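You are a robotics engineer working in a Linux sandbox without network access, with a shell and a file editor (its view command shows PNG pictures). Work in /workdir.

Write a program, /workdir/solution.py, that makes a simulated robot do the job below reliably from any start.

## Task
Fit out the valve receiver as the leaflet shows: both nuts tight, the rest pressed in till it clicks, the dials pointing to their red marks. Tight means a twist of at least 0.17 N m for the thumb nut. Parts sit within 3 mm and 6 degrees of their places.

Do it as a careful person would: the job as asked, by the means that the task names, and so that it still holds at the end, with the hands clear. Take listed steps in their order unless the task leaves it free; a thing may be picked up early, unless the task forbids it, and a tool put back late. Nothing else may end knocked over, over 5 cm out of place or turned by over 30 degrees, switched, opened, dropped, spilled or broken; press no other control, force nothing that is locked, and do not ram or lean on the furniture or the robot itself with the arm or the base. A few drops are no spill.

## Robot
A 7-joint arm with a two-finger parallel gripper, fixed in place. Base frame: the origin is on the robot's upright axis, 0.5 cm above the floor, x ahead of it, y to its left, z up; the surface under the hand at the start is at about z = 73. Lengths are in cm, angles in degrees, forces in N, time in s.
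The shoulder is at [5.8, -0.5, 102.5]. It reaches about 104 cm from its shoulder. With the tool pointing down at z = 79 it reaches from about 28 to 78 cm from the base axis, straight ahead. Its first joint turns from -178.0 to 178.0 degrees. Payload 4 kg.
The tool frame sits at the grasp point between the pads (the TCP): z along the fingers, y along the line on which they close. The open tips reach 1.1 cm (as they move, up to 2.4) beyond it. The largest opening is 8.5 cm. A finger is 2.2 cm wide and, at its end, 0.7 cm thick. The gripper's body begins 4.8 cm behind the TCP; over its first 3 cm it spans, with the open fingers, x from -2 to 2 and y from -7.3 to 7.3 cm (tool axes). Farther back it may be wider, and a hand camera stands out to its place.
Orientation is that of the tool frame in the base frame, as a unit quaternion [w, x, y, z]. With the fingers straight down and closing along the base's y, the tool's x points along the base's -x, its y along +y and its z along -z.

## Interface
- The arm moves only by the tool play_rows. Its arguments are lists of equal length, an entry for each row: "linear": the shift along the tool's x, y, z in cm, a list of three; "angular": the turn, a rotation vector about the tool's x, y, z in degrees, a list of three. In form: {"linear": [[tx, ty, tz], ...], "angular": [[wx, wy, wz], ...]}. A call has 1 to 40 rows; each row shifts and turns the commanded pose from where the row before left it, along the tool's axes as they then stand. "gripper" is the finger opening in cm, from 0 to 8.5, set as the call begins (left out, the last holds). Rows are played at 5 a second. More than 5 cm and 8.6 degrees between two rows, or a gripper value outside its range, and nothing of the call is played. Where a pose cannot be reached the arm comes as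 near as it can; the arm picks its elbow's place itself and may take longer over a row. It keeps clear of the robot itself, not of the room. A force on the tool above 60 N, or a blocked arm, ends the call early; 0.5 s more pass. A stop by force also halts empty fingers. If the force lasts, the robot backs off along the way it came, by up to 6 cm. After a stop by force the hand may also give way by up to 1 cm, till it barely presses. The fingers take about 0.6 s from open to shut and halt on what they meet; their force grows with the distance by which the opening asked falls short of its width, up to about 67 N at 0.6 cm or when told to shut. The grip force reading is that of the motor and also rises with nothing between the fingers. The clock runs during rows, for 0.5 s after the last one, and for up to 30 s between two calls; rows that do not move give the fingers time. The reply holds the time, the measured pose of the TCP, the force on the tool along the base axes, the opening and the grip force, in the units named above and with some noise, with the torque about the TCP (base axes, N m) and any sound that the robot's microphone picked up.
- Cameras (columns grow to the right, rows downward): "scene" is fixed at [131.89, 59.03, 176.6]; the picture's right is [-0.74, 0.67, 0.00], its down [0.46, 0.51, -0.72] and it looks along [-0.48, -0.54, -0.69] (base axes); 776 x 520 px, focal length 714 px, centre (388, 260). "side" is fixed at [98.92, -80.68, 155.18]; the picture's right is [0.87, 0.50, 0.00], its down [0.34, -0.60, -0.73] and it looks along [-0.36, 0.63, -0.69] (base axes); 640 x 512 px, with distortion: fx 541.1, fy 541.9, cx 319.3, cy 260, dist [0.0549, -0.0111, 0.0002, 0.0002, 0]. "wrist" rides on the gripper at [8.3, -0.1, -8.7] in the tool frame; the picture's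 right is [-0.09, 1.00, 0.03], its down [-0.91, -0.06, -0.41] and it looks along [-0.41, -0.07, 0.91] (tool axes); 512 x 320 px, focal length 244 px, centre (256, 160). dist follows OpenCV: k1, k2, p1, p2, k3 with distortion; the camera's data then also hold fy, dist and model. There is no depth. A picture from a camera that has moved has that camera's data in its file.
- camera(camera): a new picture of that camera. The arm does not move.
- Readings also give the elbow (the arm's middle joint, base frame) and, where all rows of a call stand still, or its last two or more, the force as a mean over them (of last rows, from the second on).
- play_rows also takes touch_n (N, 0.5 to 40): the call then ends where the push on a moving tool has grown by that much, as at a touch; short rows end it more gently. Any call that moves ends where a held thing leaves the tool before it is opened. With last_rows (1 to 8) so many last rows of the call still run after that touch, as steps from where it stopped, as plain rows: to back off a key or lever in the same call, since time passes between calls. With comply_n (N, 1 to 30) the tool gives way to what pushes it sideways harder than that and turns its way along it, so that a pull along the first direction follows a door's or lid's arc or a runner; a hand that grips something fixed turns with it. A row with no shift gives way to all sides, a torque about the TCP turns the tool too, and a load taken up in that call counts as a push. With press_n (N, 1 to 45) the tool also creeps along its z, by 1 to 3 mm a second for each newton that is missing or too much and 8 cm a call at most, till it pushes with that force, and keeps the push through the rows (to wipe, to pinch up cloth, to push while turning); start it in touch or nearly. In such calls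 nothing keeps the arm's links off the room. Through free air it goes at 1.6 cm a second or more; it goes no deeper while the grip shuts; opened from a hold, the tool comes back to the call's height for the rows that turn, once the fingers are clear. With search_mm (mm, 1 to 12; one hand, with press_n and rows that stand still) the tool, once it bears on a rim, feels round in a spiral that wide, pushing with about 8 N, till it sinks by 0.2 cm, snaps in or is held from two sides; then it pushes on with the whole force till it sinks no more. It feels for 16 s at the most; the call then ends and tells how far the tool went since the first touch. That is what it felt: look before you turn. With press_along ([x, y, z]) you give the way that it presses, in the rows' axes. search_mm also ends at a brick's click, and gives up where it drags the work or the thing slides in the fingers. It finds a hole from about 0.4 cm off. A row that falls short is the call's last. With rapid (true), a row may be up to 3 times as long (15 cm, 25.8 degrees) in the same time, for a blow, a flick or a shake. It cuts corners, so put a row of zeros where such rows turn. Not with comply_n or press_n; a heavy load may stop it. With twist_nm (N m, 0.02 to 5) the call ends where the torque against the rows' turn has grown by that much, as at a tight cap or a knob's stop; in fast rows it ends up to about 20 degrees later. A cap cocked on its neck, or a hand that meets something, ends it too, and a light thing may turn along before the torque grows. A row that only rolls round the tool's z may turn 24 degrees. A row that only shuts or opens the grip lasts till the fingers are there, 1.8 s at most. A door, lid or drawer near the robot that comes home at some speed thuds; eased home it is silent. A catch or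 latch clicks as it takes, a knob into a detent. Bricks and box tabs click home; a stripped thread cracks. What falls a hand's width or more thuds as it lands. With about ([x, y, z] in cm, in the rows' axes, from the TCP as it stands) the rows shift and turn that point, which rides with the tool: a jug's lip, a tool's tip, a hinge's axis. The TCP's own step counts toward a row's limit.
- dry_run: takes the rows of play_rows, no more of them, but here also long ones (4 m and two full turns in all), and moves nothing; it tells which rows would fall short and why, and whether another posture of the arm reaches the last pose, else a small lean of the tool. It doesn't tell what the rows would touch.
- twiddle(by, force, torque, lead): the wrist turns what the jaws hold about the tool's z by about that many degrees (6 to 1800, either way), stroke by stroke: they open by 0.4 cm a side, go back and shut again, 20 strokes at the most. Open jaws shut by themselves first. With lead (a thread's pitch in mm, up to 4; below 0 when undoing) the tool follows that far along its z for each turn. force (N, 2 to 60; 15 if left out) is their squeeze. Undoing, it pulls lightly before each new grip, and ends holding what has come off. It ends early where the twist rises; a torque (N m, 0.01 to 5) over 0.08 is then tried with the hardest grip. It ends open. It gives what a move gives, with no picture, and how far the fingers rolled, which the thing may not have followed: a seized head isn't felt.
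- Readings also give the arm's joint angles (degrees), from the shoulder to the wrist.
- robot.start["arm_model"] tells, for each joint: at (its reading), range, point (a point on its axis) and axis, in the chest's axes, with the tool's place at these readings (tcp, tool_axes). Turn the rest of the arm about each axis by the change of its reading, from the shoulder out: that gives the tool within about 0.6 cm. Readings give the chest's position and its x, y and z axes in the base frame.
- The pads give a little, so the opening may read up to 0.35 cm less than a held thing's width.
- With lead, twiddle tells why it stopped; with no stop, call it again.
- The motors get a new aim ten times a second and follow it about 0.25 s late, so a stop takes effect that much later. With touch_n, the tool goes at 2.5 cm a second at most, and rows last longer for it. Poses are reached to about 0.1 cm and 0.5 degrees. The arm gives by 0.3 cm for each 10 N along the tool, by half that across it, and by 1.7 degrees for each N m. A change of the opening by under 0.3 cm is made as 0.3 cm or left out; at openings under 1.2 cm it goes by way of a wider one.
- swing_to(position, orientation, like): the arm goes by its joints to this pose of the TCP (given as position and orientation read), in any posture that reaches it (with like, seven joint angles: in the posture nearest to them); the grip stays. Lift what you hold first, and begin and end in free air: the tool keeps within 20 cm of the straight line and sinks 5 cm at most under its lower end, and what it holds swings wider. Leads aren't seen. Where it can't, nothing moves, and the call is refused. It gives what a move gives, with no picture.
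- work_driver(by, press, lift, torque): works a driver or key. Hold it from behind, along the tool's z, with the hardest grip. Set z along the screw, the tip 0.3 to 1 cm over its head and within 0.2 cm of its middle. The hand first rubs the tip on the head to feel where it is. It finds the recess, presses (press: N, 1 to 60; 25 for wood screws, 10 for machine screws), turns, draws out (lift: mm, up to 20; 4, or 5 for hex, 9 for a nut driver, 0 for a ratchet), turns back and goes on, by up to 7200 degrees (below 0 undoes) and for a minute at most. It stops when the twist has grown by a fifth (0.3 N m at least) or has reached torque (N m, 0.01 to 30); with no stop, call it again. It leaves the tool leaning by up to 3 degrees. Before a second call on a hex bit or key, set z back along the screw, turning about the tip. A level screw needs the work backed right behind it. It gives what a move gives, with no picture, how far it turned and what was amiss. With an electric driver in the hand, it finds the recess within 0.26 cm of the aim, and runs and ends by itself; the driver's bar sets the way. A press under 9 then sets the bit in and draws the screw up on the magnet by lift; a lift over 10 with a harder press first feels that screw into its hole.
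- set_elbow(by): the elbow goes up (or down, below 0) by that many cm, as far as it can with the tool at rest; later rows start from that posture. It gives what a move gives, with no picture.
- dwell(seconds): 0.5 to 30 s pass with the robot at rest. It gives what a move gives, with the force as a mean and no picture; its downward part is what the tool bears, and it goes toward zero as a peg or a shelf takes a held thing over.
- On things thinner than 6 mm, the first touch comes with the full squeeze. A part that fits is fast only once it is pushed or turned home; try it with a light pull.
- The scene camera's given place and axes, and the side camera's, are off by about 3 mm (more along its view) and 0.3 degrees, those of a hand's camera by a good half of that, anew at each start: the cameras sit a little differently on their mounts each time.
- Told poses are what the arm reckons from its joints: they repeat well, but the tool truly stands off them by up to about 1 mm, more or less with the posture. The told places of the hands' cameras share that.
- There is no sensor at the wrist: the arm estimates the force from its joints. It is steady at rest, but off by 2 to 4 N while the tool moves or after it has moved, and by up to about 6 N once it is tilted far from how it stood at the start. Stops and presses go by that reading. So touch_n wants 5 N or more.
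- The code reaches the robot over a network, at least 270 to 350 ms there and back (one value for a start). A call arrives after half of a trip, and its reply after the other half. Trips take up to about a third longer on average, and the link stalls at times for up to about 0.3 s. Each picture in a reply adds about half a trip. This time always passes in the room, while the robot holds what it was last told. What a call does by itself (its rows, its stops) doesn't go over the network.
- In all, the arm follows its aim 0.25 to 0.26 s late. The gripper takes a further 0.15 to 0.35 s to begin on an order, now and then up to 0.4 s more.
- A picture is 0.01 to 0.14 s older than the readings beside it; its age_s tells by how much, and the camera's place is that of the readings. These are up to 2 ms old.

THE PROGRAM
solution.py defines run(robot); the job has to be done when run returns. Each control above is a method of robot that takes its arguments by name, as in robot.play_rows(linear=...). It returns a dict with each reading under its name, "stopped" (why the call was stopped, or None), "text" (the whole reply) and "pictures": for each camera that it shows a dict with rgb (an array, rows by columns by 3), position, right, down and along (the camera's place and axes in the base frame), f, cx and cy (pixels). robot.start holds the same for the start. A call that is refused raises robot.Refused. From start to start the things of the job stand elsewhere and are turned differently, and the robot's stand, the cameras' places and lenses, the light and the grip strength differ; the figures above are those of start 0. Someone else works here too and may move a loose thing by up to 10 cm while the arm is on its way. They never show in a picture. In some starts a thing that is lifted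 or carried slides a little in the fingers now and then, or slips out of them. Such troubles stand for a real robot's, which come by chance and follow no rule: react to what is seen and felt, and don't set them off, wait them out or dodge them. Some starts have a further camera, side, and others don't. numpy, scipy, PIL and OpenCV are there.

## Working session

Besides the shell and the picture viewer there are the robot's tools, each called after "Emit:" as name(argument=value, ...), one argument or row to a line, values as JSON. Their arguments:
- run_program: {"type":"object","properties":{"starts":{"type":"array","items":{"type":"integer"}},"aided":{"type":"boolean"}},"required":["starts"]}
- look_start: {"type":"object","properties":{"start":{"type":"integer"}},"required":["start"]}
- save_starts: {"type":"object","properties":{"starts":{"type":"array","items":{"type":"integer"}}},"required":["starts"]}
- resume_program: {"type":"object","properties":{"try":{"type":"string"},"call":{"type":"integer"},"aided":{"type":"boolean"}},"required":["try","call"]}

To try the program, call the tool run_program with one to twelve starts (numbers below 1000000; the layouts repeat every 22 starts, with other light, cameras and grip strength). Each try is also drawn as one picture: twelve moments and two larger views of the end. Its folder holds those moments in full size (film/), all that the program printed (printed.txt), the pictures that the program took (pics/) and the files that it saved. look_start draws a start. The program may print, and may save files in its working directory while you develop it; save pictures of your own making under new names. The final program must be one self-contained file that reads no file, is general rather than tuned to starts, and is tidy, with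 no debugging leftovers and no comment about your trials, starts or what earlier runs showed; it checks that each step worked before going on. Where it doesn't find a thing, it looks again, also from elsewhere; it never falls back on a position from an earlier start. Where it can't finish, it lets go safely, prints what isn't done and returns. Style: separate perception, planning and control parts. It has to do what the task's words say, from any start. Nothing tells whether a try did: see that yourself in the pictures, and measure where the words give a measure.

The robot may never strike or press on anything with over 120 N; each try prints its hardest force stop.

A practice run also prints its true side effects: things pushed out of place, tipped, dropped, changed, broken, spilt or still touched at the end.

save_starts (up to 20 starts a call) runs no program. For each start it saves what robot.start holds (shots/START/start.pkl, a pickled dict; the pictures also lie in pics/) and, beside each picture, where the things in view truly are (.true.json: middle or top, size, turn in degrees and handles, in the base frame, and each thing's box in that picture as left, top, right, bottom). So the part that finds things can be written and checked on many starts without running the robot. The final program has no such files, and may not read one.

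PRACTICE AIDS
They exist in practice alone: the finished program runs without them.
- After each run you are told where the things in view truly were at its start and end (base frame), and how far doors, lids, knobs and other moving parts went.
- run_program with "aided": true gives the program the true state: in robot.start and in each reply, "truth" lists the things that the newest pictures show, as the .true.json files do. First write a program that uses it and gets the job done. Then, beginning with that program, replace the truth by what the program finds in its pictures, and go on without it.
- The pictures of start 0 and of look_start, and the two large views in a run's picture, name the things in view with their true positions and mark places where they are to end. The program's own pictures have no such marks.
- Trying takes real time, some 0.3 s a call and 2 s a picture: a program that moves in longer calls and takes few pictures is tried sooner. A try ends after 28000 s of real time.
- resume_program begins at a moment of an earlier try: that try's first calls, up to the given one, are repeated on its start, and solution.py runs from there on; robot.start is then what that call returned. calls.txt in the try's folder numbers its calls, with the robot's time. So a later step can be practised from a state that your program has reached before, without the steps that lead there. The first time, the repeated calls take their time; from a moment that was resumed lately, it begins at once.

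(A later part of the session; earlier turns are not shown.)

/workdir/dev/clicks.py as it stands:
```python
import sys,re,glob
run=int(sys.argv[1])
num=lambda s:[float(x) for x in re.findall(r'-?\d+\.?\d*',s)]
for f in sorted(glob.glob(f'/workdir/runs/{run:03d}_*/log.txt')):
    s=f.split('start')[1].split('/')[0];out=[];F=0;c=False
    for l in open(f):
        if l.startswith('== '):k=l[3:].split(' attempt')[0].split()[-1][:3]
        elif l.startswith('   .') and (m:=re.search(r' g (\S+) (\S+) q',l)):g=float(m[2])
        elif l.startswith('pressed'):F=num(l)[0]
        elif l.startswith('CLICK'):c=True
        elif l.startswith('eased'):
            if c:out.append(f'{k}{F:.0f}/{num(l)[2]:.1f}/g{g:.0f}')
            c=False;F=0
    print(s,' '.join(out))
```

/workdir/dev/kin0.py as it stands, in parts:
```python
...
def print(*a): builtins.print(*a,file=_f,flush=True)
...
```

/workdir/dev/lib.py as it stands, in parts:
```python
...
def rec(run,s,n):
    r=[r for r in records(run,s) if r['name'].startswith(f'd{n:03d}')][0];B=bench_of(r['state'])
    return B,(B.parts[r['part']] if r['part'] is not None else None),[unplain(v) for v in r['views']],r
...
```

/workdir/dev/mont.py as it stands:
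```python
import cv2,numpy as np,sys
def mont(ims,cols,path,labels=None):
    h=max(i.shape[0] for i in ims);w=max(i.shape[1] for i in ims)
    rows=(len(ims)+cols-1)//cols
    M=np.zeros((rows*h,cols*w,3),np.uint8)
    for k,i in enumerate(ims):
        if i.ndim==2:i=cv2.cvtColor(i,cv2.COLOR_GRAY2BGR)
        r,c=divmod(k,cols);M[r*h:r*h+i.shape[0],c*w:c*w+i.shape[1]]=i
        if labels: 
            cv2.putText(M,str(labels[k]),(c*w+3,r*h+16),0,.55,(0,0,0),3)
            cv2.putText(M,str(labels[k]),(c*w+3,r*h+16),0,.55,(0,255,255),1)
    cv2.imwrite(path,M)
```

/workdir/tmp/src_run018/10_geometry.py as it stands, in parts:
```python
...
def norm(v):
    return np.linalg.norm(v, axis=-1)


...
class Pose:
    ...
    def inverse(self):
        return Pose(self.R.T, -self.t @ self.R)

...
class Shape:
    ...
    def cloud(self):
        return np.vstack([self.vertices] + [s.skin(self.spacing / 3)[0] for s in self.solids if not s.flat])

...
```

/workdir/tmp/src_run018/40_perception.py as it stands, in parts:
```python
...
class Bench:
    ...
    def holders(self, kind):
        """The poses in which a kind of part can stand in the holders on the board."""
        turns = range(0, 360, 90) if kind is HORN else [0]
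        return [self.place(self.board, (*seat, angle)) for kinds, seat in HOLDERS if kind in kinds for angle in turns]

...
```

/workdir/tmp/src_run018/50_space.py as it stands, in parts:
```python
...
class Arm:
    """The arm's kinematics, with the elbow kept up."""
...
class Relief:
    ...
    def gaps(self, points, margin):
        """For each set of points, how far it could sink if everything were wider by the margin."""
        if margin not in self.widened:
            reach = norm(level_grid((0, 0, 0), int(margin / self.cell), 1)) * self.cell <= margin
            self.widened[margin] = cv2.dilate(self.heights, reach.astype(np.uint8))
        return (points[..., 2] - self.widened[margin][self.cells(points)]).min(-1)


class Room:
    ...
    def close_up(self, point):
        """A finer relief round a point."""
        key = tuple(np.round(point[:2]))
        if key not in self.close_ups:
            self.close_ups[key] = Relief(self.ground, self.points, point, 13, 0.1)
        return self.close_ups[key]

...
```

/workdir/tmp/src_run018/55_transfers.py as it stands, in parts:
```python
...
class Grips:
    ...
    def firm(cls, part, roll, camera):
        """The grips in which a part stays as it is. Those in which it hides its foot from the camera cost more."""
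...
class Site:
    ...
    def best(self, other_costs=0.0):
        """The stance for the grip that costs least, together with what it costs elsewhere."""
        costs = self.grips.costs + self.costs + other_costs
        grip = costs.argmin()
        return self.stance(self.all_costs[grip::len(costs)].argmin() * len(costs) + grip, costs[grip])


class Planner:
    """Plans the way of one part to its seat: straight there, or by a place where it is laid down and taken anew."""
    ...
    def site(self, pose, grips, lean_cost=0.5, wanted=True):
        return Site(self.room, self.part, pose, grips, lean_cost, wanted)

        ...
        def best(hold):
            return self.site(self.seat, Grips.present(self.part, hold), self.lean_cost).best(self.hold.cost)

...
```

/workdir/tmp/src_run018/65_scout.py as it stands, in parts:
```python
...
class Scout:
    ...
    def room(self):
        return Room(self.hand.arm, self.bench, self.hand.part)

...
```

```bash
cd /workdir && cat src/65_scout.py; sed -n 60,100p src/20_models.py; sed -n 168,210p src/20_models.py
```

```text
# ======================================================================================
# Control: looking round
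# ======================================================================================

SLANT = 0.7


class Scout:
    """Takes the wrist camera to where it has to look, and keeps the bench up to date."""

    def __init__(self, hand, bench):
        self.hand, self.bench = hand, bench

    def room(self):
        return Room(self.hand.arm, self.bench, self.hand.part)

    def aim(self, room, point, distance, others=(), sides=(Z,)):
        """Points the camera at a place, as far as the arm gets."""
        hand = self.hand
        if viewpoint := room.viewpoint(hand.mount.true, point, distance, hand.joints, others, sides):
            with suppress(Trouble):
                hand.travel(room, *viewpoint)
                if not hand.hold and hand.opening < 1.5:
                    hand.grip(8.5)
                return  #dbg
        log('!aim failed', bool(viewpoint))  #dbg

    def look_at(self, room, point, distance, others=(), sides=(Z,)):
        self.aim(room, point, distance, others, sides)
        return self.hand.look()

    def look_round(self, point, distance):
        """Two views of a point from different sides."""
        room = self.room()
        view = self.look_at(room, point, distance)
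        return [view, self.look_at(room, point, distance, [view])]

    def sweep(self, slant):
        """Views all over the table: from straight above, or slanting in toward the cabinet."""
        bench, room, views = self.bench, self.room(), []
        cells = [(column - 2.5, row * (-1) ** column) for column in range(6) for row in (-1, 0, 1)]
        points = [bench.board((15 + 5 * slant) * (X * x + Y * y)) for x, y in cells if slant or abs(x) > 1 or y < 1]
        for point in min(points, points[::-1], key=lambda order: norm(order[0] - self.hand.tool.t)):
            outward = unit((point - bench.cabinet.t) * [1, 1, 0])
            views.append(self.look_at(room, point, 27, sides=[unit(Z + slant * outward)]))
        return views

    def survey(self):
        """Finds the board, the leaflet, the cabinet and as many of the parts as it can."""
        hand, bench, room = self.hand, self.bench, self.room()
        rough = spot_board([View(hand.picture("scene"))]) or spot_board(
            [self.look_at(room, level(angle) * 55 + Z * NOMINAL_TABLE, 48) for angle in range(-75, 76, 30)])
        for across in (0, -10, 10) if rough else ():
            pictures = []
            for along in range(-40, 41, 16):
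                self.aim(room, rough(X * along + Y * across), 40)
                pictures.append(hand.picture("wrist"))
            hand.mount = calibrate_mount(hand.mount.told, pictures, hand.opening)
            if bench.find_fixtures([View(picture, hand.mount, hand.opening) for picture in pictures]):
                break
        else:
            raise Impasse("the board and the cabinet were not found")
        for slant in (0, SLANT):
            if bench.lost:
                views = self.sweep(slant)
                bench.find_parts(bench.lost, views, bench.board.t, (58, 34))
                report(self, 'survey', views)  #dbg
        bench.headroom = 0

    def follow(self, views, near):
        """Measures the board and the cabinet near a point; False if that was not there and had to be looked for."""
        bench = self.bench
        if not bench.over_cabinet(near):
            bench.refit_board(views, near)
        if bench.refit_cabinet(views, near):
            return True
        log('!cabinet lost')  #dbg
        report(self, 'lost', views)  #dbg
        if not any(bench.find_cabinet(self.look_round(bench.cabinet.t, distance)) for distance in (34, 45)):
            raise Trouble("the cabinet is not where it was")
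        return False

    def check_cabinet(self, near):
        """Measures the cabinet from two sides."""
        views = self.look_round(self.bench.cabinet.t, 28)
        self.follow(views, near)
        return views  #dbg

    def search(self, part):
        """Looks for a lost part round the place where it was last seen, then all over the table."""
        def found(views, centre, half):
            for on_cabinet in (False, True):
                bench.find_parts(bench.lost, views, centre, half, on_cabinet)
            report(self, 'search', views, part)  #dbg
            return part.pose

        bench = self.bench
        if part.last_seen is not None:
            below = np.append(part.last_seen[:2], bench.floor(part.last_seen))
            if found(self.look_round(below, 28), below, 28):
                return
        if not any(found(self.sweep(slant), bench.board.t, (64, 40)) for slant in (0, SLANT)):
            raise Impasse("it is nowhere to be seen")

    def close_views(self, part):
        """Views of a part from close by; of a valve that lies or stands on its pins also low ones of those."""
        pose, middle, room = part.pose, part.middle, self.room()
        views = self.look_round(middle, 13 + part.shape.radius)
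        if part.kind in VALVES and pose.axis[2] < 0.7:
            views.append(self.look_at(room, pose.t, 16, sides=[unit(Z - pose.axis)]))
        elif part.kind in VALVES and not self.bench.holder_at(part.kind, pose):
            for _ in range(2):
                views.append(self.look_at(room, pose.t, 16, views[2:], unit(Z + circle(3, 12))))
        self.follow(views, middle)
        return views

    def inspect(self, part):
        """Measures a loose part from close by."""
        for _ in range(3):
            if not part.pose:
                self.search(part)
            views = self.close_views(part)
            self.bench.refit(part, views)
            report(self, 'inspect', views, part)  #dbg
            if part.pose and norm(part.middle - part.last_seen) < 3:
                return
        raise Trouble("it is not where it seemed to be")
                        [-1.1, -0.3], [-1.1, -3.75]]) + [0, tip_reach(opening)]
    rings = np.array([np.c_[outline, np.full(8, opening / 2 + depth)] for depth in (0, 0.12, 0.72)])
    return [Solid(rings @ np.c_[-side * X, Z, side * Y].T, ["black", "steel"]) for side in (1, -1)]


ONE_PIN = [(0, 0)]
TWO_PINS = [(-0.8, 0), (0.8, 0)]
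FOUR_PINS = list(product((-0.6, 0.6), repeat=2))


def pins(pattern):
    return [lathe("steel", [(0.08, -1.0), (0.15, -0.8), (0.15, 0)], (x, y, 0)) for x, y in pattern]


def socket(material, size, x, y, pattern, bore):
    return [box(material, (*size, 1.2), (x, y, 0))] + [disc("hole", bore, (x + a, y + b, 1.2)) for a, b in pattern]


def square_socket(material, side, height, x, y):
    return [box(material, (side, side, height), (x, y, 0)), box("hole", (1.24, 1.24, 0.004), (x, y, height))]


def cabinet_solids():
    solids = [box("black", (29.3, 15.35, 0.3), (0, 0, -0.3)), box("walnut", (29.9, 15.9, 5.0), (0, 0, -5.3))]
    for x in (-5.5, 0, 5.5):
        solids += socket("white", (3.26, 3.26), x, 5, FOUR_PINS, 0.17)
    for x, y in ((-2.8, 0.6), (2.8, 0.6), (-11.6, 6), (-11.6, 2)):
        solids += socket("white", (3.26, 1.66), x, y, TWO_PINS, 0.17)
    solids += socket("brass", (1.8, 1.8), 7.2, -4.4, ONE_PIN, 0.17) + square_socket("brass", 3.02, 1.7, -12, -2.8)
    for x in (-5.2, 1.8):
        solids += [lathe("brass", [(0.82, 0), (0.82, 0.2)], (x, -4.4, 0)),
                   lathe("brass", [(0.28, 0.2), (0.28, 1.4)], (x, -4.4, 0))]
    solids += [lathe("brass", [(0.25, 0), (0.25, 1.7)], (12, y, 0)) for y in (-5, 5)]
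    return solids + [disc("brass", 0.26, (x, y, 0.08)) for x in (-14.1, 14.1) for y in (-7.1, 7.1)]


def board_solids():
    solids = [box("teal", (71.8, 23.5, 0.8), (0, 0, -0.8)), box("beech", (0.6, 1.8, 4.2), (25.35, 7.2, 0))]
    for x in (-32.75, -26.05, -19.35):
        solids += socket("beech", (3, 3), x, 7, FOUR_PINS, 0.2)
    for x, y in ((-32.15, -6.8), (-25.75, -6.8), (-31.45, 0), (-21.95, 0)):

@dataclass(eq=False)
class Kind:
    """A sort of part. Its frame has z up when it is fitted, and its origin where it meets its seat."""
    name: str
    solids: list
    cues: list        # the materials that give it away
    period: int       # the turn about z that leaves it the same; 0 for any
    rests: list       # turns from upright into the ways it may lie
    twins: list       # turns about its body's middle that leave it looking much the same
    pinches: list
    depth: float = 1.0    # how far it goes into or onto its seat
    play: float = 2.0     # by how much it may be turned and still go in; 0 where its turn does not matter

    @property
    def is_round(self):
        return all(pinch.axes is None for pinch in self.pinches)


def valve(colour):
    return Kind(f"{colour} valve", valve_solids(colour), [colour, "mirror"], 90, [X * 82],
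                [Z * a for a in range(-36, 46, 9) if a], [Pinch(Z * 4.9), Pinch(Z * 1.2, None, 1.0)], play=3)


def coil(colour, radius):
    return Kind(f"{colour} coil", coil_solids(colour, radius), [colour], 180, [X * 90, Y * 80], [],
                [Pinch(Z * 2 * radius, [Y]), Pinch(np.array([radius - 1, 0, radius + 1.5]), [Y], 1.2),
                 Pinch(Z * (radius + 1), [X], 0.3),
                 Pinch(Z * (radius + 1), [turn(Y * a) @ X for a in (-20, 20)], 1.0)])


TRANSFORMER = Kind("transformer", transformer_solids(), ["black", "yellow"], 180, [Y * 90, X * 38], [],
                   [Pinch(Z * 3.0, [X]), Pinch(Z * 2.5, [Y], 0.2)], 1.7, 1)
NUT = Kind("thumb nut", nut_solids(), ["brass"], 0, [X * 90], [X * 180], [Pinch(Z * 1.3)], 1.3, 0)
CONDENSER = Kind("condenser", condenser_solids(), ["blue"], 180, [X * 90], [Y * 90, Y * 180, Y * 270],
                 [Pinch(Z * 1.6, [X, Y])])
DIAL = Kind("dial", dial_solids(), ["brown"], 360, [X * 123, X * 180], [Z * a for a in range(12, 360, 12)],
            [Pinch(Z * 1.75), Pinch(Z * 0.06, None, np.inf)], 1.2, 0)
PILOT = Kind("pilot light", pilot_solids(), ["amber"], 0, [X * 88], [X * 180], [Pinch(Z * 1.5)], 1.0, 0)
HORN = Kind("horn", horn_solids(), ["maroon"], 360,
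            [Y * 90] + [turn_vector(turn(X * 75 * side) @ turn(Z * 15 * side)) for side in (1, -1)], [],
            [Pinch(Z * 0.9), Pinch(Z * 3.0, None, 0.5), Pinch(np.array([0.4, 0, 5.0]), [Y], np.inf),
             Pinch(np.array([5.4, 0, 6.27]), [turn(X * a) @ Y for a in range(0, 180, 15)], np.inf)], 1.2)
```

```bash
cd /workdir/dev && cat why.py; python why.py 18_0:52 | head -40; cat ../src/50_space.py
```

```text
from lib import *
from collections import defaultdict
import lib;lib._DBG['file']=sys.stdout
for a in sys.argv[1:]:
    run,s,n=map(int,a.replace(':','_').split('_'))
    B,p,V,r=rec(run,s,n);arm=Arm({'chest position':r['state']['shoulder']-6*X})
    P=Planner(arm,np.array([8.3,0,-8.7]),B,p);G=P.firm;src=P.site(p.pose,G)
    d=B.seat(p).inverse(arm.shoulder)
    print('==',a,p.kind.name,'seat %.0f h%.0f'%(norm(d[:2]),heading(d)),'src dist %.0f'%norm((p.middle-arm.shoulder)[:2]),'up',p.pose.R[2],'on board',B.board.inverse(p.middle).round(1),'cab',B.cabinet.inverse(p.middle).round(1),'relay %.1f'%P.relays[0][0])
    for name,S in(('goal',P.goal),('src',src)):
        g=defaultdict(dict)
        for i in np.flatnonzero(np.isfinite(S.all_costs)):
            ax=S.pose.R.T@S.tools.R[i][:,2];lean=round(angle_between(ax,-Z));h=round(heading(-ax)/30)*30%360 if lean%180 else 0
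            g[lean][h]=min(g[lean].get(h,99),S.all_costs[i]+G.costs[i%len(G.costs)])
        print(name,' | '.join(f'L{k}: '+','.join(f'{h}({c:.1f})' for h,c in sorted(v.items())) for k,v in sorted(g.items())))
    T=P.taking();print('plan','direct' if T.direct else 'relay',T.cost)
== 18_0:52 condenser seat 73 h172 src dist 59 up [ 0.  1. -0.] on board [25.9 -7.   0.7] cab [-11.   24.2  -4.9] relay inf
goal L12: 180(0.2) | L24: 180(0.2) | L35: 180(1.0) | L45: 180(2.1) | L55: 180(2.9)
src L65: 90(1.3) | L78: 90(1.0) | L90: 90(0.6) | L105: 90(1.1) | L120: 90(1.6)
   relay inf None None True
   relay inf None None False
   relay inf None None True
   relay inf None None False
plan relay 0.6317500001200977


# ======================================================================================
# Planning: the arm's postures and the room that it has
# ======================================================================================

UPPER_ARM, FOREARM, HAND_LENGTH, FULL_STRETCH = 42.07, 31.44, 30.95, 72.8
JOINT_AXES = np.array([Z, Y, -Z, Y, -Z, Y, -Z])
EASY_JOINTS = np.array([[-150, -60, -150, 26, -145, -100, -145], [150, 100, 150, 130, 145, 100, 145]])
UTMOST_JOINTS = np.array([[-170, -90, -170, 12, -171, -114, -171], [170, 120, 170, 141, 171, 114, 171]])


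class Arm:
    """The arm's kinematics, with the elbow kept up."""

    def __init__(self, start):
        self.shoulder = np.array(start["chest position"]) + 6 * X

    def postures(self, tools):
        """The joint angles for each tool pose, for both ways of turning the wrist."""
        wrist = (tools.t - tools.axis * HAND_LENGTH - self.shoulder).reshape(-1, 3)
        bend = np.arccos(np.clip((dot(wrist, wrist) - UPPER_ARM ** 2 - FOREARM ** 2) / (2 * UPPER_ARM * FOREARM), -1, 1))
        pan = np.arctan2(wrist[:, 1], wrist[:, 0])
        stoop = np.arctan2(norm(wrist[:, :2]), wrist[:, 2]) - np.arctan2(np.sin(bend), UPPER_ARM / FOREARM + np.cos(bend))
        M = Rotation.from_euler("ZY", np.c_[pan, stoop + bend]).as_matrix().swapaxes(1, 2) @ (tools.R * [-1, -1, 1])
        joints = np.degrees(np.c_[pan, stoop, 0 * pan, bend, np.arctan2(-M[:, 1, 2], M[:, 0, 2]),
                                  np.arccos(np.clip(M[:, 2, 2], -1, 1)), np.arctan2(-M[:, 2, 1], -M[:, 2, 0])])
        return np.array([joints, wrap(joints * [1, 1, 1, 1, 1, -1, 1] + [0, 0, 0, 0, 180, 0, 180])])

    def chain(self, joints):
        """The elbows, wrists and tool poses for rows of joint angles."""
        turns = [turn(np.outer(angles, axis)) for angles, axis in zip(joints.T, JOINT_AXES)]
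        upper = turns[0] @ turns[1]
        fore = upper @ turns[2] @ turns[3]
        hand = fore @ turns[4] @ turns[5] @ turns[6] * [-1, -1, 1]
        elbows = self.shoulder + UPPER_ARM * upper[..., 2]
        wrists = elbows + FOREARM * fore[..., 2]
        return elbows, wrists, Poses(hand, wrists + HAND_LENGTH * hand[..., 2])

    def spine(self, joints):
        """Points along the middle of the links, for rows of joint angles."""
        elbows, wrists, tools = self.chain(joints)
        knots = [0.7 * self.shoulder + 0.3 * elbows, elbows, wrists, tools.t - 18 * tools.axis]
        return np.concatenate([np.linspace(a, b, 9, axis=1) for a, b in zip(knots, knots[1:])], 1)

    def raised(self, tool, height):
        """A pose straight above another, drawn in as far as the arm's length demands."""
        wrist = tool.t - tool.axis * HAND_LENGTH - self.shoulder
        stretch = max(FULL_STRETCH, norm(wrist))
        excess = max(norm(wrist[:2]) - np.sqrt(max(stretch ** 2 - (wrist[2] + height) ** 2, 0)), 0)
        return tool.shifted(Z * height - unit(wrist * [1, 1, 0]) * excess)


def strain(joints):
    """The cost of postures near the joints' limits or with a straight wrist; infinite past the limits."""
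    excess = np.maximum((joints[..., None, :] - EASY_JOINTS) / (UTMOST_JOINTS - EASY_JOINTS), 0).max(-2)
    cost = (excess ** 2).sum(-1) + np.maximum(1 - np.abs(joints[..., 5]) / 20, 0)
    return np.where(excess.max(-1) > 1, np.inf, cost)


def lattice(blocks, spacing):
    """Points over the outside of a body made of boxes."""
    points = np.vstack([list(product(*(np.linspace(low, high, int(np.ceil((high - low) / spacing)) + 1)
                                       for low, high in block.T))) for block in blocks])
    return points[~((points[:, None] > blocks[:, 0] + 0.01) & (points[:, None] < blocks[:, 1] - 0.01)).all(2).any(1)]


@cache
def hand_blocks(opening):
    """One finger and the rest of the hand as boxes, with some room round all but the pad."""
    fingers = finger_blocks(opening)
    return np.vstack([fingers[:2], np.vstack([fingers[2:4], body_blocks(opening)]) + [[-0.2], [0.2]]])


@cache
def hand_points(opening):
    """Points close together on the pads, and farther apart on the rest of the hand."""
    fingers = finger_blocks(opening)
    return lattice(fingers[[0, 1, 4, 5]], 0.56), lattice(np.vstack([fingers[[2, 3, 6, 7]], body_blocks(opening)]), 1.4)


class Relief:
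    """A map of the heights of all that stands round a point."""

    def __init__(self, ground, points, centre, half, cell):
        self.corner, self.cell, self.widened = centre[:2] - half, cell, {}
        self.heights = np.float32(ground(level_grid(centre, half, cell)))
        points = points[(np.abs(points - centre)[:, :2] < half - 1).all(1)]
        np.maximum.at(self.heights, self.cells(points), np.float32(points[:, 2]))

    def cells(self, points):
        return tuple(np.clip((points[..., k] - self.corner[k]) / self.cell + 0.5, 0, len(self.heights) - 1).astype(int)
                     for k in (0, 1))

    def gaps(self, points, margin):
        """For each set of points, how far it could sink if everything were wider by the margin."""
        if margin not in self.widened:
            reach = norm(level_grid((0, 0, 0), int(margin / self.cell), 1)) * self.cell <= margin
            self.widened[margin] = cv2.dilate(self.heights, reach.astype(np.uint8))
        return (points[..., 2] - self.widened[margin][self.cells(points)]).min(-1)


class Room:
    """The free space over the bench, with one part (the one being handled) left out."""

    def __init__(self, arm, bench, but=None):
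        self.arm, self.ground, self.points = arm, bench.safe_ground, bench.obstacles(but)
        self.relief = Relief(self.ground, self.points, arm.shoulder, 110, 0.4)
        self.swing_floor = bench.table + (12 if bench.lost else 7)
        self.close_ups = {}

    def close_up(self, point):
        """A finer relief round a point."""
        key = tuple(np.round(point[:2]))
        if key not in self.close_ups:
            self.close_ups[key] = Relief(self.ground, self.points, point, 13, 0.1)
        return self.close_ups[key]

    def arm_gaps(self, joints):
        return self.relief.gaps(self.arm.spine(joints), 4.0) - 4.6

    def hand_gaps(self, tools, opening, margin, load=np.empty((0, 3))):
        pads, body = hand_points(round(opening, 1))
        return self.relief.gaps(tools(np.vstack([pads[::5], body, load])), margin)

    def swing_is_clear(self, start, end, opening, load):
        joints = np.linspace(start, end, int(np.abs(end - start) @ [3, 3, 2, 2, 1, 1, 0.5] / 4) + 2)
        tools = self.arm.chain(joints)[2]
        arm_gaps = self.arm_gaps(joints)
        return (tools(np.vstack([*hand_points(round(opening)), load]))[..., 2].min() > self.swing_floor
                and self.hand_gaps(tools, opening, 2.1, load).min() > 2.2
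                and arm_gaps.min() >= min(2.0, *arm_gaps[[0, -1]]))

    def route(self, tool, joints, goal, wrist_way, opening, load):
        """How to get to a goal: a pose to rise to, and the posture to swing to before coming down; or None."""
        way = np.abs(self.arm.postures(tool)[:, 0] - joints).sum(1).argmin()
        for rise, fall in sorted(product((0, 3, 6, 9, 13, 18, 26, 36), repeat=2), key=sum):
            above = self.arm.raised(tool, rise)
            start = joints + wrap(self.arm.postures(above) - self.arm.postures(tool))[way, 0]
            end, arrival = (self.arm.postures(self.arm.raised(goal, height))[wrist_way, 0] for height in (fall, 0))
            if np.isfinite(strain(end)) and np.abs(end - arrival).max() < 70 and self.swing_is_clear(start, end, opening, load):
                return above, end
        return None

    def swing_legs(self, start, end):
        """The postures at which to break a swing so that the tool keeps near a straight line in each leg."""
        path = self.arm.chain(np.linspace(start, end, 11))[2].t
        if norm(path - np.linspace(path[0], path[-1], 11)).max() < 14 and path[:, 2].min() > path[[0, -1], 2].min() - 3:
            return [end]
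        return self.swing_legs(start, (start + end) / 2) + self.swing_legs((start + end) / 2, end)

    def viewpoint(self, mount, point, distance, joints, others, wanted):
        """A tool pose and wrist way for seeing a point from a wanted side, but not as the other views do; or None."""
        sides = np.array([Z] + [turn(level(a) * tilt) @ Z for tilt in (15, 30, 45, 58) for a in range(0, 360, 30)])
        sides, ups, ranges = map(np.array, zip(*product(sides, map(level, range(0, 360, 30)), (1, 1.2, 1.5, 2))))
        right = unit(np.cross(ups, sides))
        R = np.stack([right, np.cross(right, sides), -sides], 2) @ mount.R.T
        tools = Poses(R, point + sides * ranges[:, None] * distance - R @ mount.t)
        postures = self.arm.postures(tools)
        costs = strain(postures) + np.abs(postures - joints).max(-1) / 120 + 2 * ranges
        costs += np.min([(8 - 6 * side[2]) * (1 - sides @ side) for side in wanted], 0)
        costs += 4 * (self.relief.gaps(point + sides[:, None] * np.arange(2.0, 25)[:, None], 0.6) < 0)
        for view in others:
            costs += 4 * np.maximum(1 - angle_between(sides, view.camera.t - point) / 50, 0)
        for way, index in zip(*np.unravel_index(np.argsort(costs, None)[:np.isfinite(costs).sum()], costs.shape)):
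            if (all(self.hand_gaps(tools[[index]], opening, 1.7)[0] > 1.5 for opening in (8.5, 1.5))
                    and self.arm_gaps(postures[way, [index]])[0] > 1):
                return tools[index], way
        return None
```

```bash
cd /workdir/dev && cat > t3.py <<'E'
from lib import *
for n in (32,52,101):
    B,p,V,r=rec(18,0,n);arm=Arm({'chest position':r['state']['shoulder']-6*X})
    P=Planner(arm,np.array([8.3,0,-8.7]),B,p)
    body = p.shape.cloud[p.shape.cloud[:, 2] > 0.3]
    for h in B.holders(p.kind):
        S=P.site(h,P.firm)
        cl=np.abs(P.firm.tools.R[:,1,1])>.9
        print(n,B.board.inverse(h.t).round(1),'dist %.0f'%norm((h.t-arm.shoulder)[:2]),'gap %.2f'%P.room.close_up(h.t).gaps(h(body),.1),'to goal %.1f'%S.best(P.goal.costs).cost,'closing Y %.1f X %.1f'%(S.costs[cl].min(),S.costs[~cl].min()))
    print([(q.kind.name,q.pose and B.board.inverse(q.middle).round(0)) for q in B.parts if not q.seated])
print(B.board.inverse(arm.shoulder))
E
python t3.py; cd ..; ls runs/018_start0/*.jpg | head -3
```

```text
32 [-31.7  -6.7   1.2] dist 73 gap 0.30 to goal 0.7 closing Y 0.0 X 0.0
32 [-25.4  -6.7   1.2] dist 70 gap 0.30 to goal 0.2 closing Y 0.0 X 0.0
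32 [-31.    0.    1.2] dist 68 gap -6.05 to goal inf closing Y inf X inf
32 [-21.6   0.    1.2] dist 62 gap 0.30 to goal 0.2 closing Y 0.0 X 0.0
[('condenser', array([-34.,  -3.,   1.])), ('condenser', array([-31.,  10.,   1.])), ('dial', array([35., -8.,  1.])), ('dial', array([13., -7.,  1.])), ('pilot light', array([-23.,  11.,   1.])), ('orange coil', array([-17.,  -2.,   1.])), ('green coil', array([-31.,  -0.,   4.])), ('gold valve', array([-53., -12.,   1.])), ('red valve', array([-38.,  12.,   1.])), ('silver valve', array([-18.,  11.,   2.])), ('horn', array([20.,  2.,  3.]))]
52 [-31.7  -6.7   1.2] dist 73 gap 0.30 to goal 0.7 closing Y 0.0 X 0.0
52 [-25.4  -6.7   1.2] dist 70 gap 0.30 to goal 0.2 closing Y 0.0 X 0.0
52 [-31.    0.    1.2] dist 68 gap -6.04 to goal inf closing Y inf X inf
52 [-21.6  -0.    1.2] dist 62 gap 0.30 to goal 0.2 closing Y 0.0 X 0.0
[('condenser', array([26., -7.,  1.])), ('dial', array([35., -8.,  1.])), ('dial', array([13., -7.,  1.])), ('pilot light', array([-23.,  11.,   1.])), ('orange coil', array([-17.,  -2.,   1.])), ('green coil', array([-31.,   0.,   4.])), ('gold valve', array([-53., -12.,   1.])), ('red valve', array([-39.,  12.,   1.])), ('silver valve', array([-18.,  12.,   2.])), ('horn', array([20.,  3.,  3.]))]
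101 [-31.7  -6.7   1.2] dist 74 gap 0.30 to goal 0.7 closing Y 0.0 X 0.0
101 [-25.4  -6.7   1.2] dist 70 gap 0.30 to goal 0.2 closing Y 0.0 X 0.0
101 [-31.    0.    1.2] dist 68 gap -6.09 to goal inf closing Y inf X inf
101 [-21.6   0.    1.2] dist 62 gap 0.30 to goal 0.2 closing Y 0.0 X 0.0
[('condenser', array([-6.,  6.,  1.])), ('dial', array([35., -8.,  1.])), ('dial', array([13., -7.,  1.])), ('pilot light', array([-23.,  11.,   1.])), ('orange coil', array([-17.,  -2.,   1.])), ('green coil', array([-31.,   0.,   4.])), ('gold valve', array([-53., -12.,   1.])), ('red valve', array([-38.,  12.,   1.])), ('silver valve', array([-18.,  11.,   2.])), ('horn', array([20.,  2.,  3.]))]
[14.4  50.57 28.7 ]
runs/018_start0/d001_survey.jpg
runs/018_start0/d002_survey.jpg
runs/018_start0/d003_inspect_transformer.jpg
```

View /workdir/start0/pics/000_scene.png

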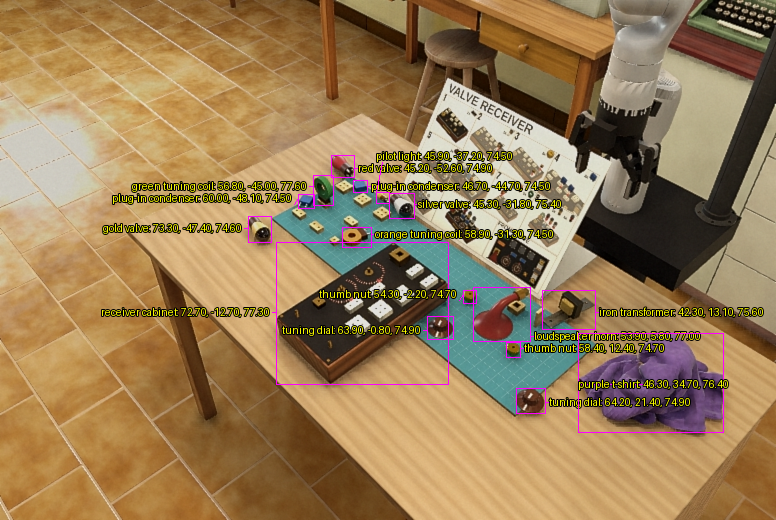

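```bash
cd /workdir && for s in 17 16 19 20; do echo "--- $s"; grep -n -B4 -A5 "arm was blocked" runs/018_start$s/log.txt | cut -c1-215 | sed -e 's/play_ //' -e "s/'//g" | head -$([ $s = 17 ] && echo 24 || echo 10); done; python dev/clicks.py 18 | tail -20
```

```text
--- 17
564-   . 422 962.1 {n: 6, d: [0.09, -0.28, -0.07], press_n: 30} p [67.66, -22.06, 84.22] F [-2.54, -1.05, 29.38] T [-0.45, 0.27, 0.12] g 2.6 81.4 q [-4, 55, 0, 70, 44, 58, 73] 
565-pressed 30 [ 0.12 -0.06 -0.09] [-0.43 -0.04  0.18] [-1.44 -0.45 30.68] lead [-0.44  0.15 -0.    1.13  0.58  0.  ]
566-   . 423 964.2 {n: 6, d: [0.11, -0.33, -0.08], press_n: 40} p [67.66, -22.07, 84.22] F [0.59, -1.68, 39.2] T [-0.6, 0.42, 0.13] g 2.6 80.8 q [-4, 55, 0, 70, 44, 58, 73] 
567-pressed 40 [ 0.13 -0.06 -0.1 ] [-0.17 -0.29  0.18] [ 1.69 -1.08 40.5 ] lead [-0.78  0.26 -0.    2.09  0.83  0.  ]
568:   . 424 966.7 {n: 6, d: [0.07, -0.21, -0.05], press_n: 45} p [67.62, -22.04, 84.34] F [2.49, -2.58, 44.1] T [-0.1, 0.07, -0.05] g 2.6 81.8 q [-4, 55, 0, 69, 43, 59, 74] {stopped: stopped in row 6
569-pressed 45 [ 0.07 -0.01  0.01] [0.1  0.11 0.05] [ 3.59 -1.98 45.4 ] lead [-1.    0.33 -0.    2.54  1.26  0.  ]
570-pressed 45 [ 0.07 -0.01  0.01] [0.1  0.11 0.05] [ 3.59 -1.98 45.4 ] lead [-1.    0.33 -0.    2.54  1.26  0.  ]
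571-   . 425 969.0 {n: 7, d: [0.19, -0.0, 0.26]} p [67.67, -22.07, 84.31] F [-4.85, -0.69, 5.85] T [-0.11, 0.03, 0.08] g 2.6 82.0 q [-4, 55, 0, 69, 43, 59, 74] {stops so far: 1}
572-pressed 55 [ 0.13 -0.06 -0.01] [-0.1  -0.06  0.1 ] [-3.75 -0.09  7.15] lead [-1.    0.33 -0.    2.54  1.26  0.  ]
573-   . 426 971.0 {n: 6, d: [-0.3, 0.9, 0.22], press_n: 3} p [68.35, -22.17, 84.22] F [-7.04, 1.42, 3.53] T [0.13, 0.38, 0.1] g 2.6 81.7 q [-3, 56, 1, 68, 44, 59, 72] {stops so far: 1}
--
997-   . 699 1694.2 {n: 6, d: [0.08, -0.32, -0.08], press_n: 30} p [68.52, -22.41, 83.96] F [5.92, -6.71, 29.05] T [-0.31, -0.21, 0.56] g 2.6 81.6 q [1, 57, 4, 69, 48, 59, 68] {stops so far: 1}
998-pressed 30 [ 0.24 -0.02 -0.24] [-0.44 -0.06  0.54] [ 7.02 -0.11 25.65] lead [-0.75  0.2  -0.    1.25  1.16  0.  ]
999-   . 700 1696.2 {n: 6, d: [0.06, -0.24, -0.06], press_n: 40} p [68.51, -22.43, 83.97] F [6.55, -6.0, 38.56] T [-0.54, 0.09, 0.28] g 2.6 81.6 q [0, 57, 4, 69, 48, 59, 68] {stops so far: 1}
1000-pressed 40 [ 0.23 -0.01 -0.25] [ 0.25 -0.01  0.62] [ 7.65  0.6  35.16] lead [-1.    0.27 -0.01  2.25  1.63  0.  ]
1001:   . 701 1698.7 {n: 6, d: [0.03, -0.12, -0.03], press_n: 45} p [68.51, -22.38, 84.04] F [6.53, -6.1, 44.76] T [-0.3, 0.06, 0.13] g 2.6 81.2 q [1, 57, 4, 69, 48, 59, 68] {stopped: stopped in row 6
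1002-pressed 45 [ 0.22  0.02 -0.16] [-0.19  0.14  0.38] [ 7.63  0.5  41.36] lead [-1.12  0.31 -0.01  2.24  1.85  0.  ]
1003-pressed 45 [ 0.22  0.02 -0.16] [-0.19  0.14  0.38] [ 7.63  0.5  41.36] lead [-1.12  0.31 -0.01  2.24  1.85  0.  ]
1004-   . 702 1701.0 {n: 7, d: [0.22, -0.0, 0.23]} p [68.53, -22.39, 84.04] F [-3.76, -1.77, 3.44] T [-0.28, 0.1, 0.08] g 2.6 81.1 q [1, 57, 4, 69, 48, 59, 68] {stops so far: 2}
1005-pressed 55 [ 0.25  0.01 -0.16] [-0.18 -0.01  0.44] [-2.66  4.83  0.04] lead [-1.12  0.31 -0.01  2.24  1.85  0.  ]
1006-   . 703 1703.1 {n: 6, d: [-0.26, 1.03, 0.25], press_n: 3} p [69.16, -22.56, 83.98] F [-9.06, 0.12, 2.8] T [0.18, -0.03, 0.2] g 2.6 81.9 q [2, 58, 5, 68, 48, 59, 66] {stops so far: 2}
--
1163-   . 855 2019.7 {n: 6, d: [0.05, 0.34, 0.03], press_n: 30} p [69.58, -22.78, 85.0] F [-3.55, 3.69, 29.65] T [0.21, -0.05, 0.1] g 2.6 82.1 q [-4, 56, 3, 62, 35, 60, -93] {stops so far: 2}
1164-pressed 30 [-0.06 -0.09 -0.58] [-0.01  0.2   0.11] [-1.25  5.29 30.95] lead [-0.66 -0.18  0.02  0.73  1.47 -0.02]
--- 16
874-   . 633 1400.5 {n: 6, d: [-0.09, -0.01, -0.04], press_n: 20} p [80.65, -21.94, 86.18] F [-1.46, -0.12, 18.4] T [-0.19, 0.31, 0.12] g 1.27 39.5 q [-16, 60, -1, 46, 4, 53, -4] 
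875-pressed 20 [-0.08  0.08 -0.12] [-0.33  0.05 -0.06] [-2.06  0.68 12.4 ] lead [-0.18  0.06  0.01 -0.1   0.59 -0.  ]
876-   . 634 1402.6 {n: 6, d: [-0.25, -0.11, -0.11], press_n: 30} p [80.61, -21.94, 86.13] F [-2.65, -0.08, 28.63] T [-0.3, 0.4, 0.1] g 1.27 39.7 q [-16, 59, -1, 48, 4, 51, -4] 
877-pressed 30 [-0.13  0.05 -0.16] [-0.26 -0.78  0.11] [-3.25  0.72 22.63] lead [-0.4   0.26  0.01  0.35  0.8  -0.02]
878:   . 635 1405.2 {n: 6, d: [-0.37, -0.09, -0.17], press_n: 40} p [80.61, -21.98, 86.15] F [-3.52, -2.41, 38.08] T [-0.22, 0.29, 0.2] g 1.27 39.3 q [-16, 59, -1, 48, 4, 50, -4] {stopped: stopped in 
879-pressed 40 [-0.18  0.07 -0.13] [-0.2  -1.15  0.13] [-4.12 -1.61 32.08] lead [-0.76  0.47  0.02  0.81  2.1  -0.06]
880-   . 636 1407.2 {n: 6, d: [0.72, 0.2, 0.32], press_n: 3} p [80.95, -22.12, 86.1] F [-3.44, 2.24, 3.27] T [-0.12, 0.42, 0.39] g 1.27 39.4 q [-16, 59, -1, 49, 4, 49, -4] {stops so far: 1}
881-CLICK [-0.66  0.09 -0.16] [-0.39 -2.05  0.37]
882-eased [-0.68  0.09 -0.02] [-0.34  2.1   0.21]
883-   . 637 1409.5 {n: 2, d: [0.0, 0.0, 0.0], gripper: 3.2} p [80.96, -22.11, 86.1] F [1.05, -0.87, 0.44] T [-0.28, 0.07, 0.24] g 3.2 0.0 q [-16, 59, -1, 49, 4, 49, -3] {stops so far: 1}
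--- 19
1255-   . 914 2129.7 {n: 6, d: [0.04, 0.02, -0.03], press_n: 20} p [71.79, -12.56, 88.92] F [-0.25, 2.19, 19.57] T [0.3, 0.03, 0.53] g 3.44 71.9 q [-22, 41, -6, 90, -37, 24, -119] {stops so far: 1, th
1256-pressed 20 [-0.01 -0.12 -0.05] [-0.46 -0.67  0.91] [-0.95  2.39 18.37] lead [-0.16  0.03  0.   -0.   -0.   -0.  ]
1257-   . 915 2131.8 {n: 6, d: [0.22, 0.13, -0.15], press_n: 30} p [72.04, -12.6, 88.77] F [3.85, 1.47, 27.96] T [0.2, -0.09, 0.76] g 3.44 72.9 q [-23, 41, -6, 90, -37, 23, -118] {stops so far: 1, the
1258-pressed 30 [-0.05 -0.42 -0.19] [-0.38 -1.14  1.15] [ 3.15  1.67 26.76] lead [-0.44  0.11  0.    0.7   1.    0.  ]
1259:   . 916 2134.3 {n: 6, d: [0.42, 0.23, -0.3], press_n: 40} p [72.05, -12.71, 88.88] F [9.82, 0.34, 37.05] T [0.31, 0.58, 0.14] g 3.44 72.5 q [-23, 41, -6, 88, -37, 26, -118] {stopped: stopped in 
1260-pressed 40 [-0.04 -0.33 -0.09] [ 0.57 -0.25  1.73] [ 9.12  0.54 35.85] lead [-1.    0.22  0.01  1.45  2.84  0.01]
1261-   . 917 2136.4 {n: 6, d: [0.09, 0.09, -0.06], press_n: 45} p [72.8, -12.64, 87.87] F [-4.27, 1.72, 31.01] T [0.4, 0.31, 0.64] g 3.44 72.9 q [-24, 43, -7, 88, -39, 23, -116] {heard: snap, stops
1262-pressed 45 [-0.05 -1.21 -1.08] [ 0.25 -1.38  1.95] [-4.97  1.92 29.81] lead [-1.12  0.29  0.01  1.    3.47  0.01]
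1263-   . 918 2138.5 {n: 6, d: [-0.78, -0.49, 0.56], press_n: 3} p [72.6, -12.53, 87.96] F [-4.47, 1.44, 5.8] T [0.42, 0.36, 0.4] g 3.44 72.3 q [-24, 42, -9, 90, -40, 21, -114] {stops so far: 2, the h
1264-CLICK [-0.02 -1.13 -0.97] [-0.53 -2.4   2.02]
--- 20
814-   . 615 1439.7 {n: 6, d: [-0.1, 0.07, -0.04], press_n: 20} p [84.09, 1.95, 82.56] F [-6.69, 0.75, 19.65] T [-0.23, 0.17, -0.24] g 2.6 79.8 q [8, 68, 1, 36, 17, 62, -48] 
815-pressed 20 [-0.01  0.02 -0.02] [-0.03 -0.11  0.01] [-3.89 -0.95 14.25] lead [-0.22 -0.    0.01 -0.07  0.41  0.01]
816-   . 616 1441.8 {n: 6, d: [-0.18, 0.13, -0.08], press_n: 30} p [84.05, 1.96, 82.54] F [-6.14, 0.66, 28.71] T [-0.13, 0.28, -0.37] g 2.6 79.5 q [8, 67, 1, 38, 17, 60, -49] 
817-pressed 30 [-0.02  0.02 -0.03] [-0.17 -0.91  0.05] [-3.34 -1.04 23.31] lead [-0.46 -0.    0.01 -0.05  0.78  0.01]
818:   . 617 1444.4 {n: 6, d: [-0.2, 0.15, -0.09], press_n: 40} p [84.1, 1.96, 82.5] F [-8.49, -0.11, 38.76] T [0.01, 0.12, -0.41] g 2.6 79.8 q [8, 68, 1, 36, 16, 62, -48] {stopped: stopped in row 6: 
819-pressed 40 [-0.02  0.02 -0.08] [-0.12 -0.08 -0.12] [-5.69 -1.81 33.36] lead [-0.72 -0.01  0.02  0.16  2.26  0.03]
820-   . 618 1446.5 {n: 6, d: [0.5, -0.38, 0.21], press_n: 3} p [84.4, 2.04, 82.48] F [-6.68, 1.79, 3.04] T [-0.03, 0.28, -0.24] g 2.6 79.4 q [8, 68, 2, 36, 16, 61, -48] {stops so far: 1}
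821-CLICK [-0.35  0.11 -0.09] [-0.48 -0.7   0.09]
822-eased [-0.34  0.15 -0.01] [1.03 0.16 0.16]
823-   . 619 1448.5 {n: 2, d: [0.0, 0.0, 0.0], gripper: 4.5} p [84.4, 2.03, 82.48] F [-1.18, 0.71, -0.47] T [0.0, -0.23, -0.24] g 4.52 0.1 q [8, 68, 2, 36, 17, 61, -48] {stops so far: 1}
0 con0/0.1/g67 dia20/0.2/g66 dia12/0.1/g67 lig20/0.1/g67 coi40/0.3/g67 coi30/0.2/g67 val30/0.1/g65 val0/0.0/g66 val30/0.1/g66 hor0/0.2/g67
10 con12/0.0/g58 con0/-0.0/g58 dia12/0.1/g58 dia20/0.1/g58 lig0/0.1/g58 coi20/0.1/g57 coi0/0.3/g57 val0/0.1/g58 val0/0.1/g57 val0/0.2/g58 hor30/0.2/g57
11 con30/0.1/g83 con40/0.1/g83 dia20/0.2/g83 dia20/0.1/g83 lig20/0.1/g82 coi30/0.2/g83 coi30/0.2/g83 val20/0.1/g81 val40/0.2/g82 hor0/0.2/g82
12 con40/-0.1/g41 con45/-0.1/g41 dia30/0.1/g40 dia40/-0.1/g41 lig30/-0.2/g41 coi20/0.2/g41 coi20/0.3/g40 val20/0.2/g41 val30/0.1/g40 val30/0.1/g41 hor45/-0.7/g41
16 con12/0.1/g39 con0/0.0/g40 dia30/0.1/g40 dia30/0.1/g40 lig0/0.0/g40 coi20/0.2/g40 coi40/-0.0/g39 val30/0.1/g39 val30/0.1/g40 val20/0.2/g40 hor40/-0.7/g40
17 
18 con12/0.1/g65 con12/0.1/g66 dia20/0.1/g66 dia20/-0.0/g66 lig0/0.2/g66 coi20/0.1/g65 coi20/0.0/g66 val40/0.1/g65 val20/0.2/g65 val0/0.2/g66 hor0/0.1/g66
19 con30/0.1/g73 con20/-0.0/g73 dia0/0.1/g73 dia0/0.1/g72 lig0/0.1/g72 coi40/0.3/g73 coi40/0.1/g72 val20/0.1/g73 val40/-0.0/g73 val45/-0.1/g72 hor20/0.3/g72
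20 con20/0.2/g80 con12/0.0/g80 dia40/-0.0/g79 dia30/0.1/g80 lig20/0.1/g80 coi20/0.4/g80 coi30/0.1/g79 val30/0.1/g79 val20/0.2/g78 val30/0.2/g79 hor40/0.3/g80
43 con30/0.1/g83 con30/0.1/g82 dia40/0.1/g82 dia40/0.1/g82 lig0/0.2/g82 coi45/0.1/g81 coi0/0.3/g82 val40/0.1/g83 val40/0.2/g81 val40/0.2/g82 hor30/0.3/g83
5 con45/0.1/g37 con45/0.1/g37 dia0/0.2/g37 dia12/0.2/g37 lig0/0.0/g37 coi30/0.1/g37 coi40/0.1/g37 val45/0.2/g37 val0/0.1/g36 val30/0.1/g36 hor30/0.2/g37
8 con12/0.0/g97 con12/0.1/g97 dia20/0.1/g96 dia12/-0.0/g97 lig0/0.1/g97 coi12/0.1/g96 coi12/0.1/g96 val45/0.1/g96 val30/-0.1/g96 val30/0.0/g95
```

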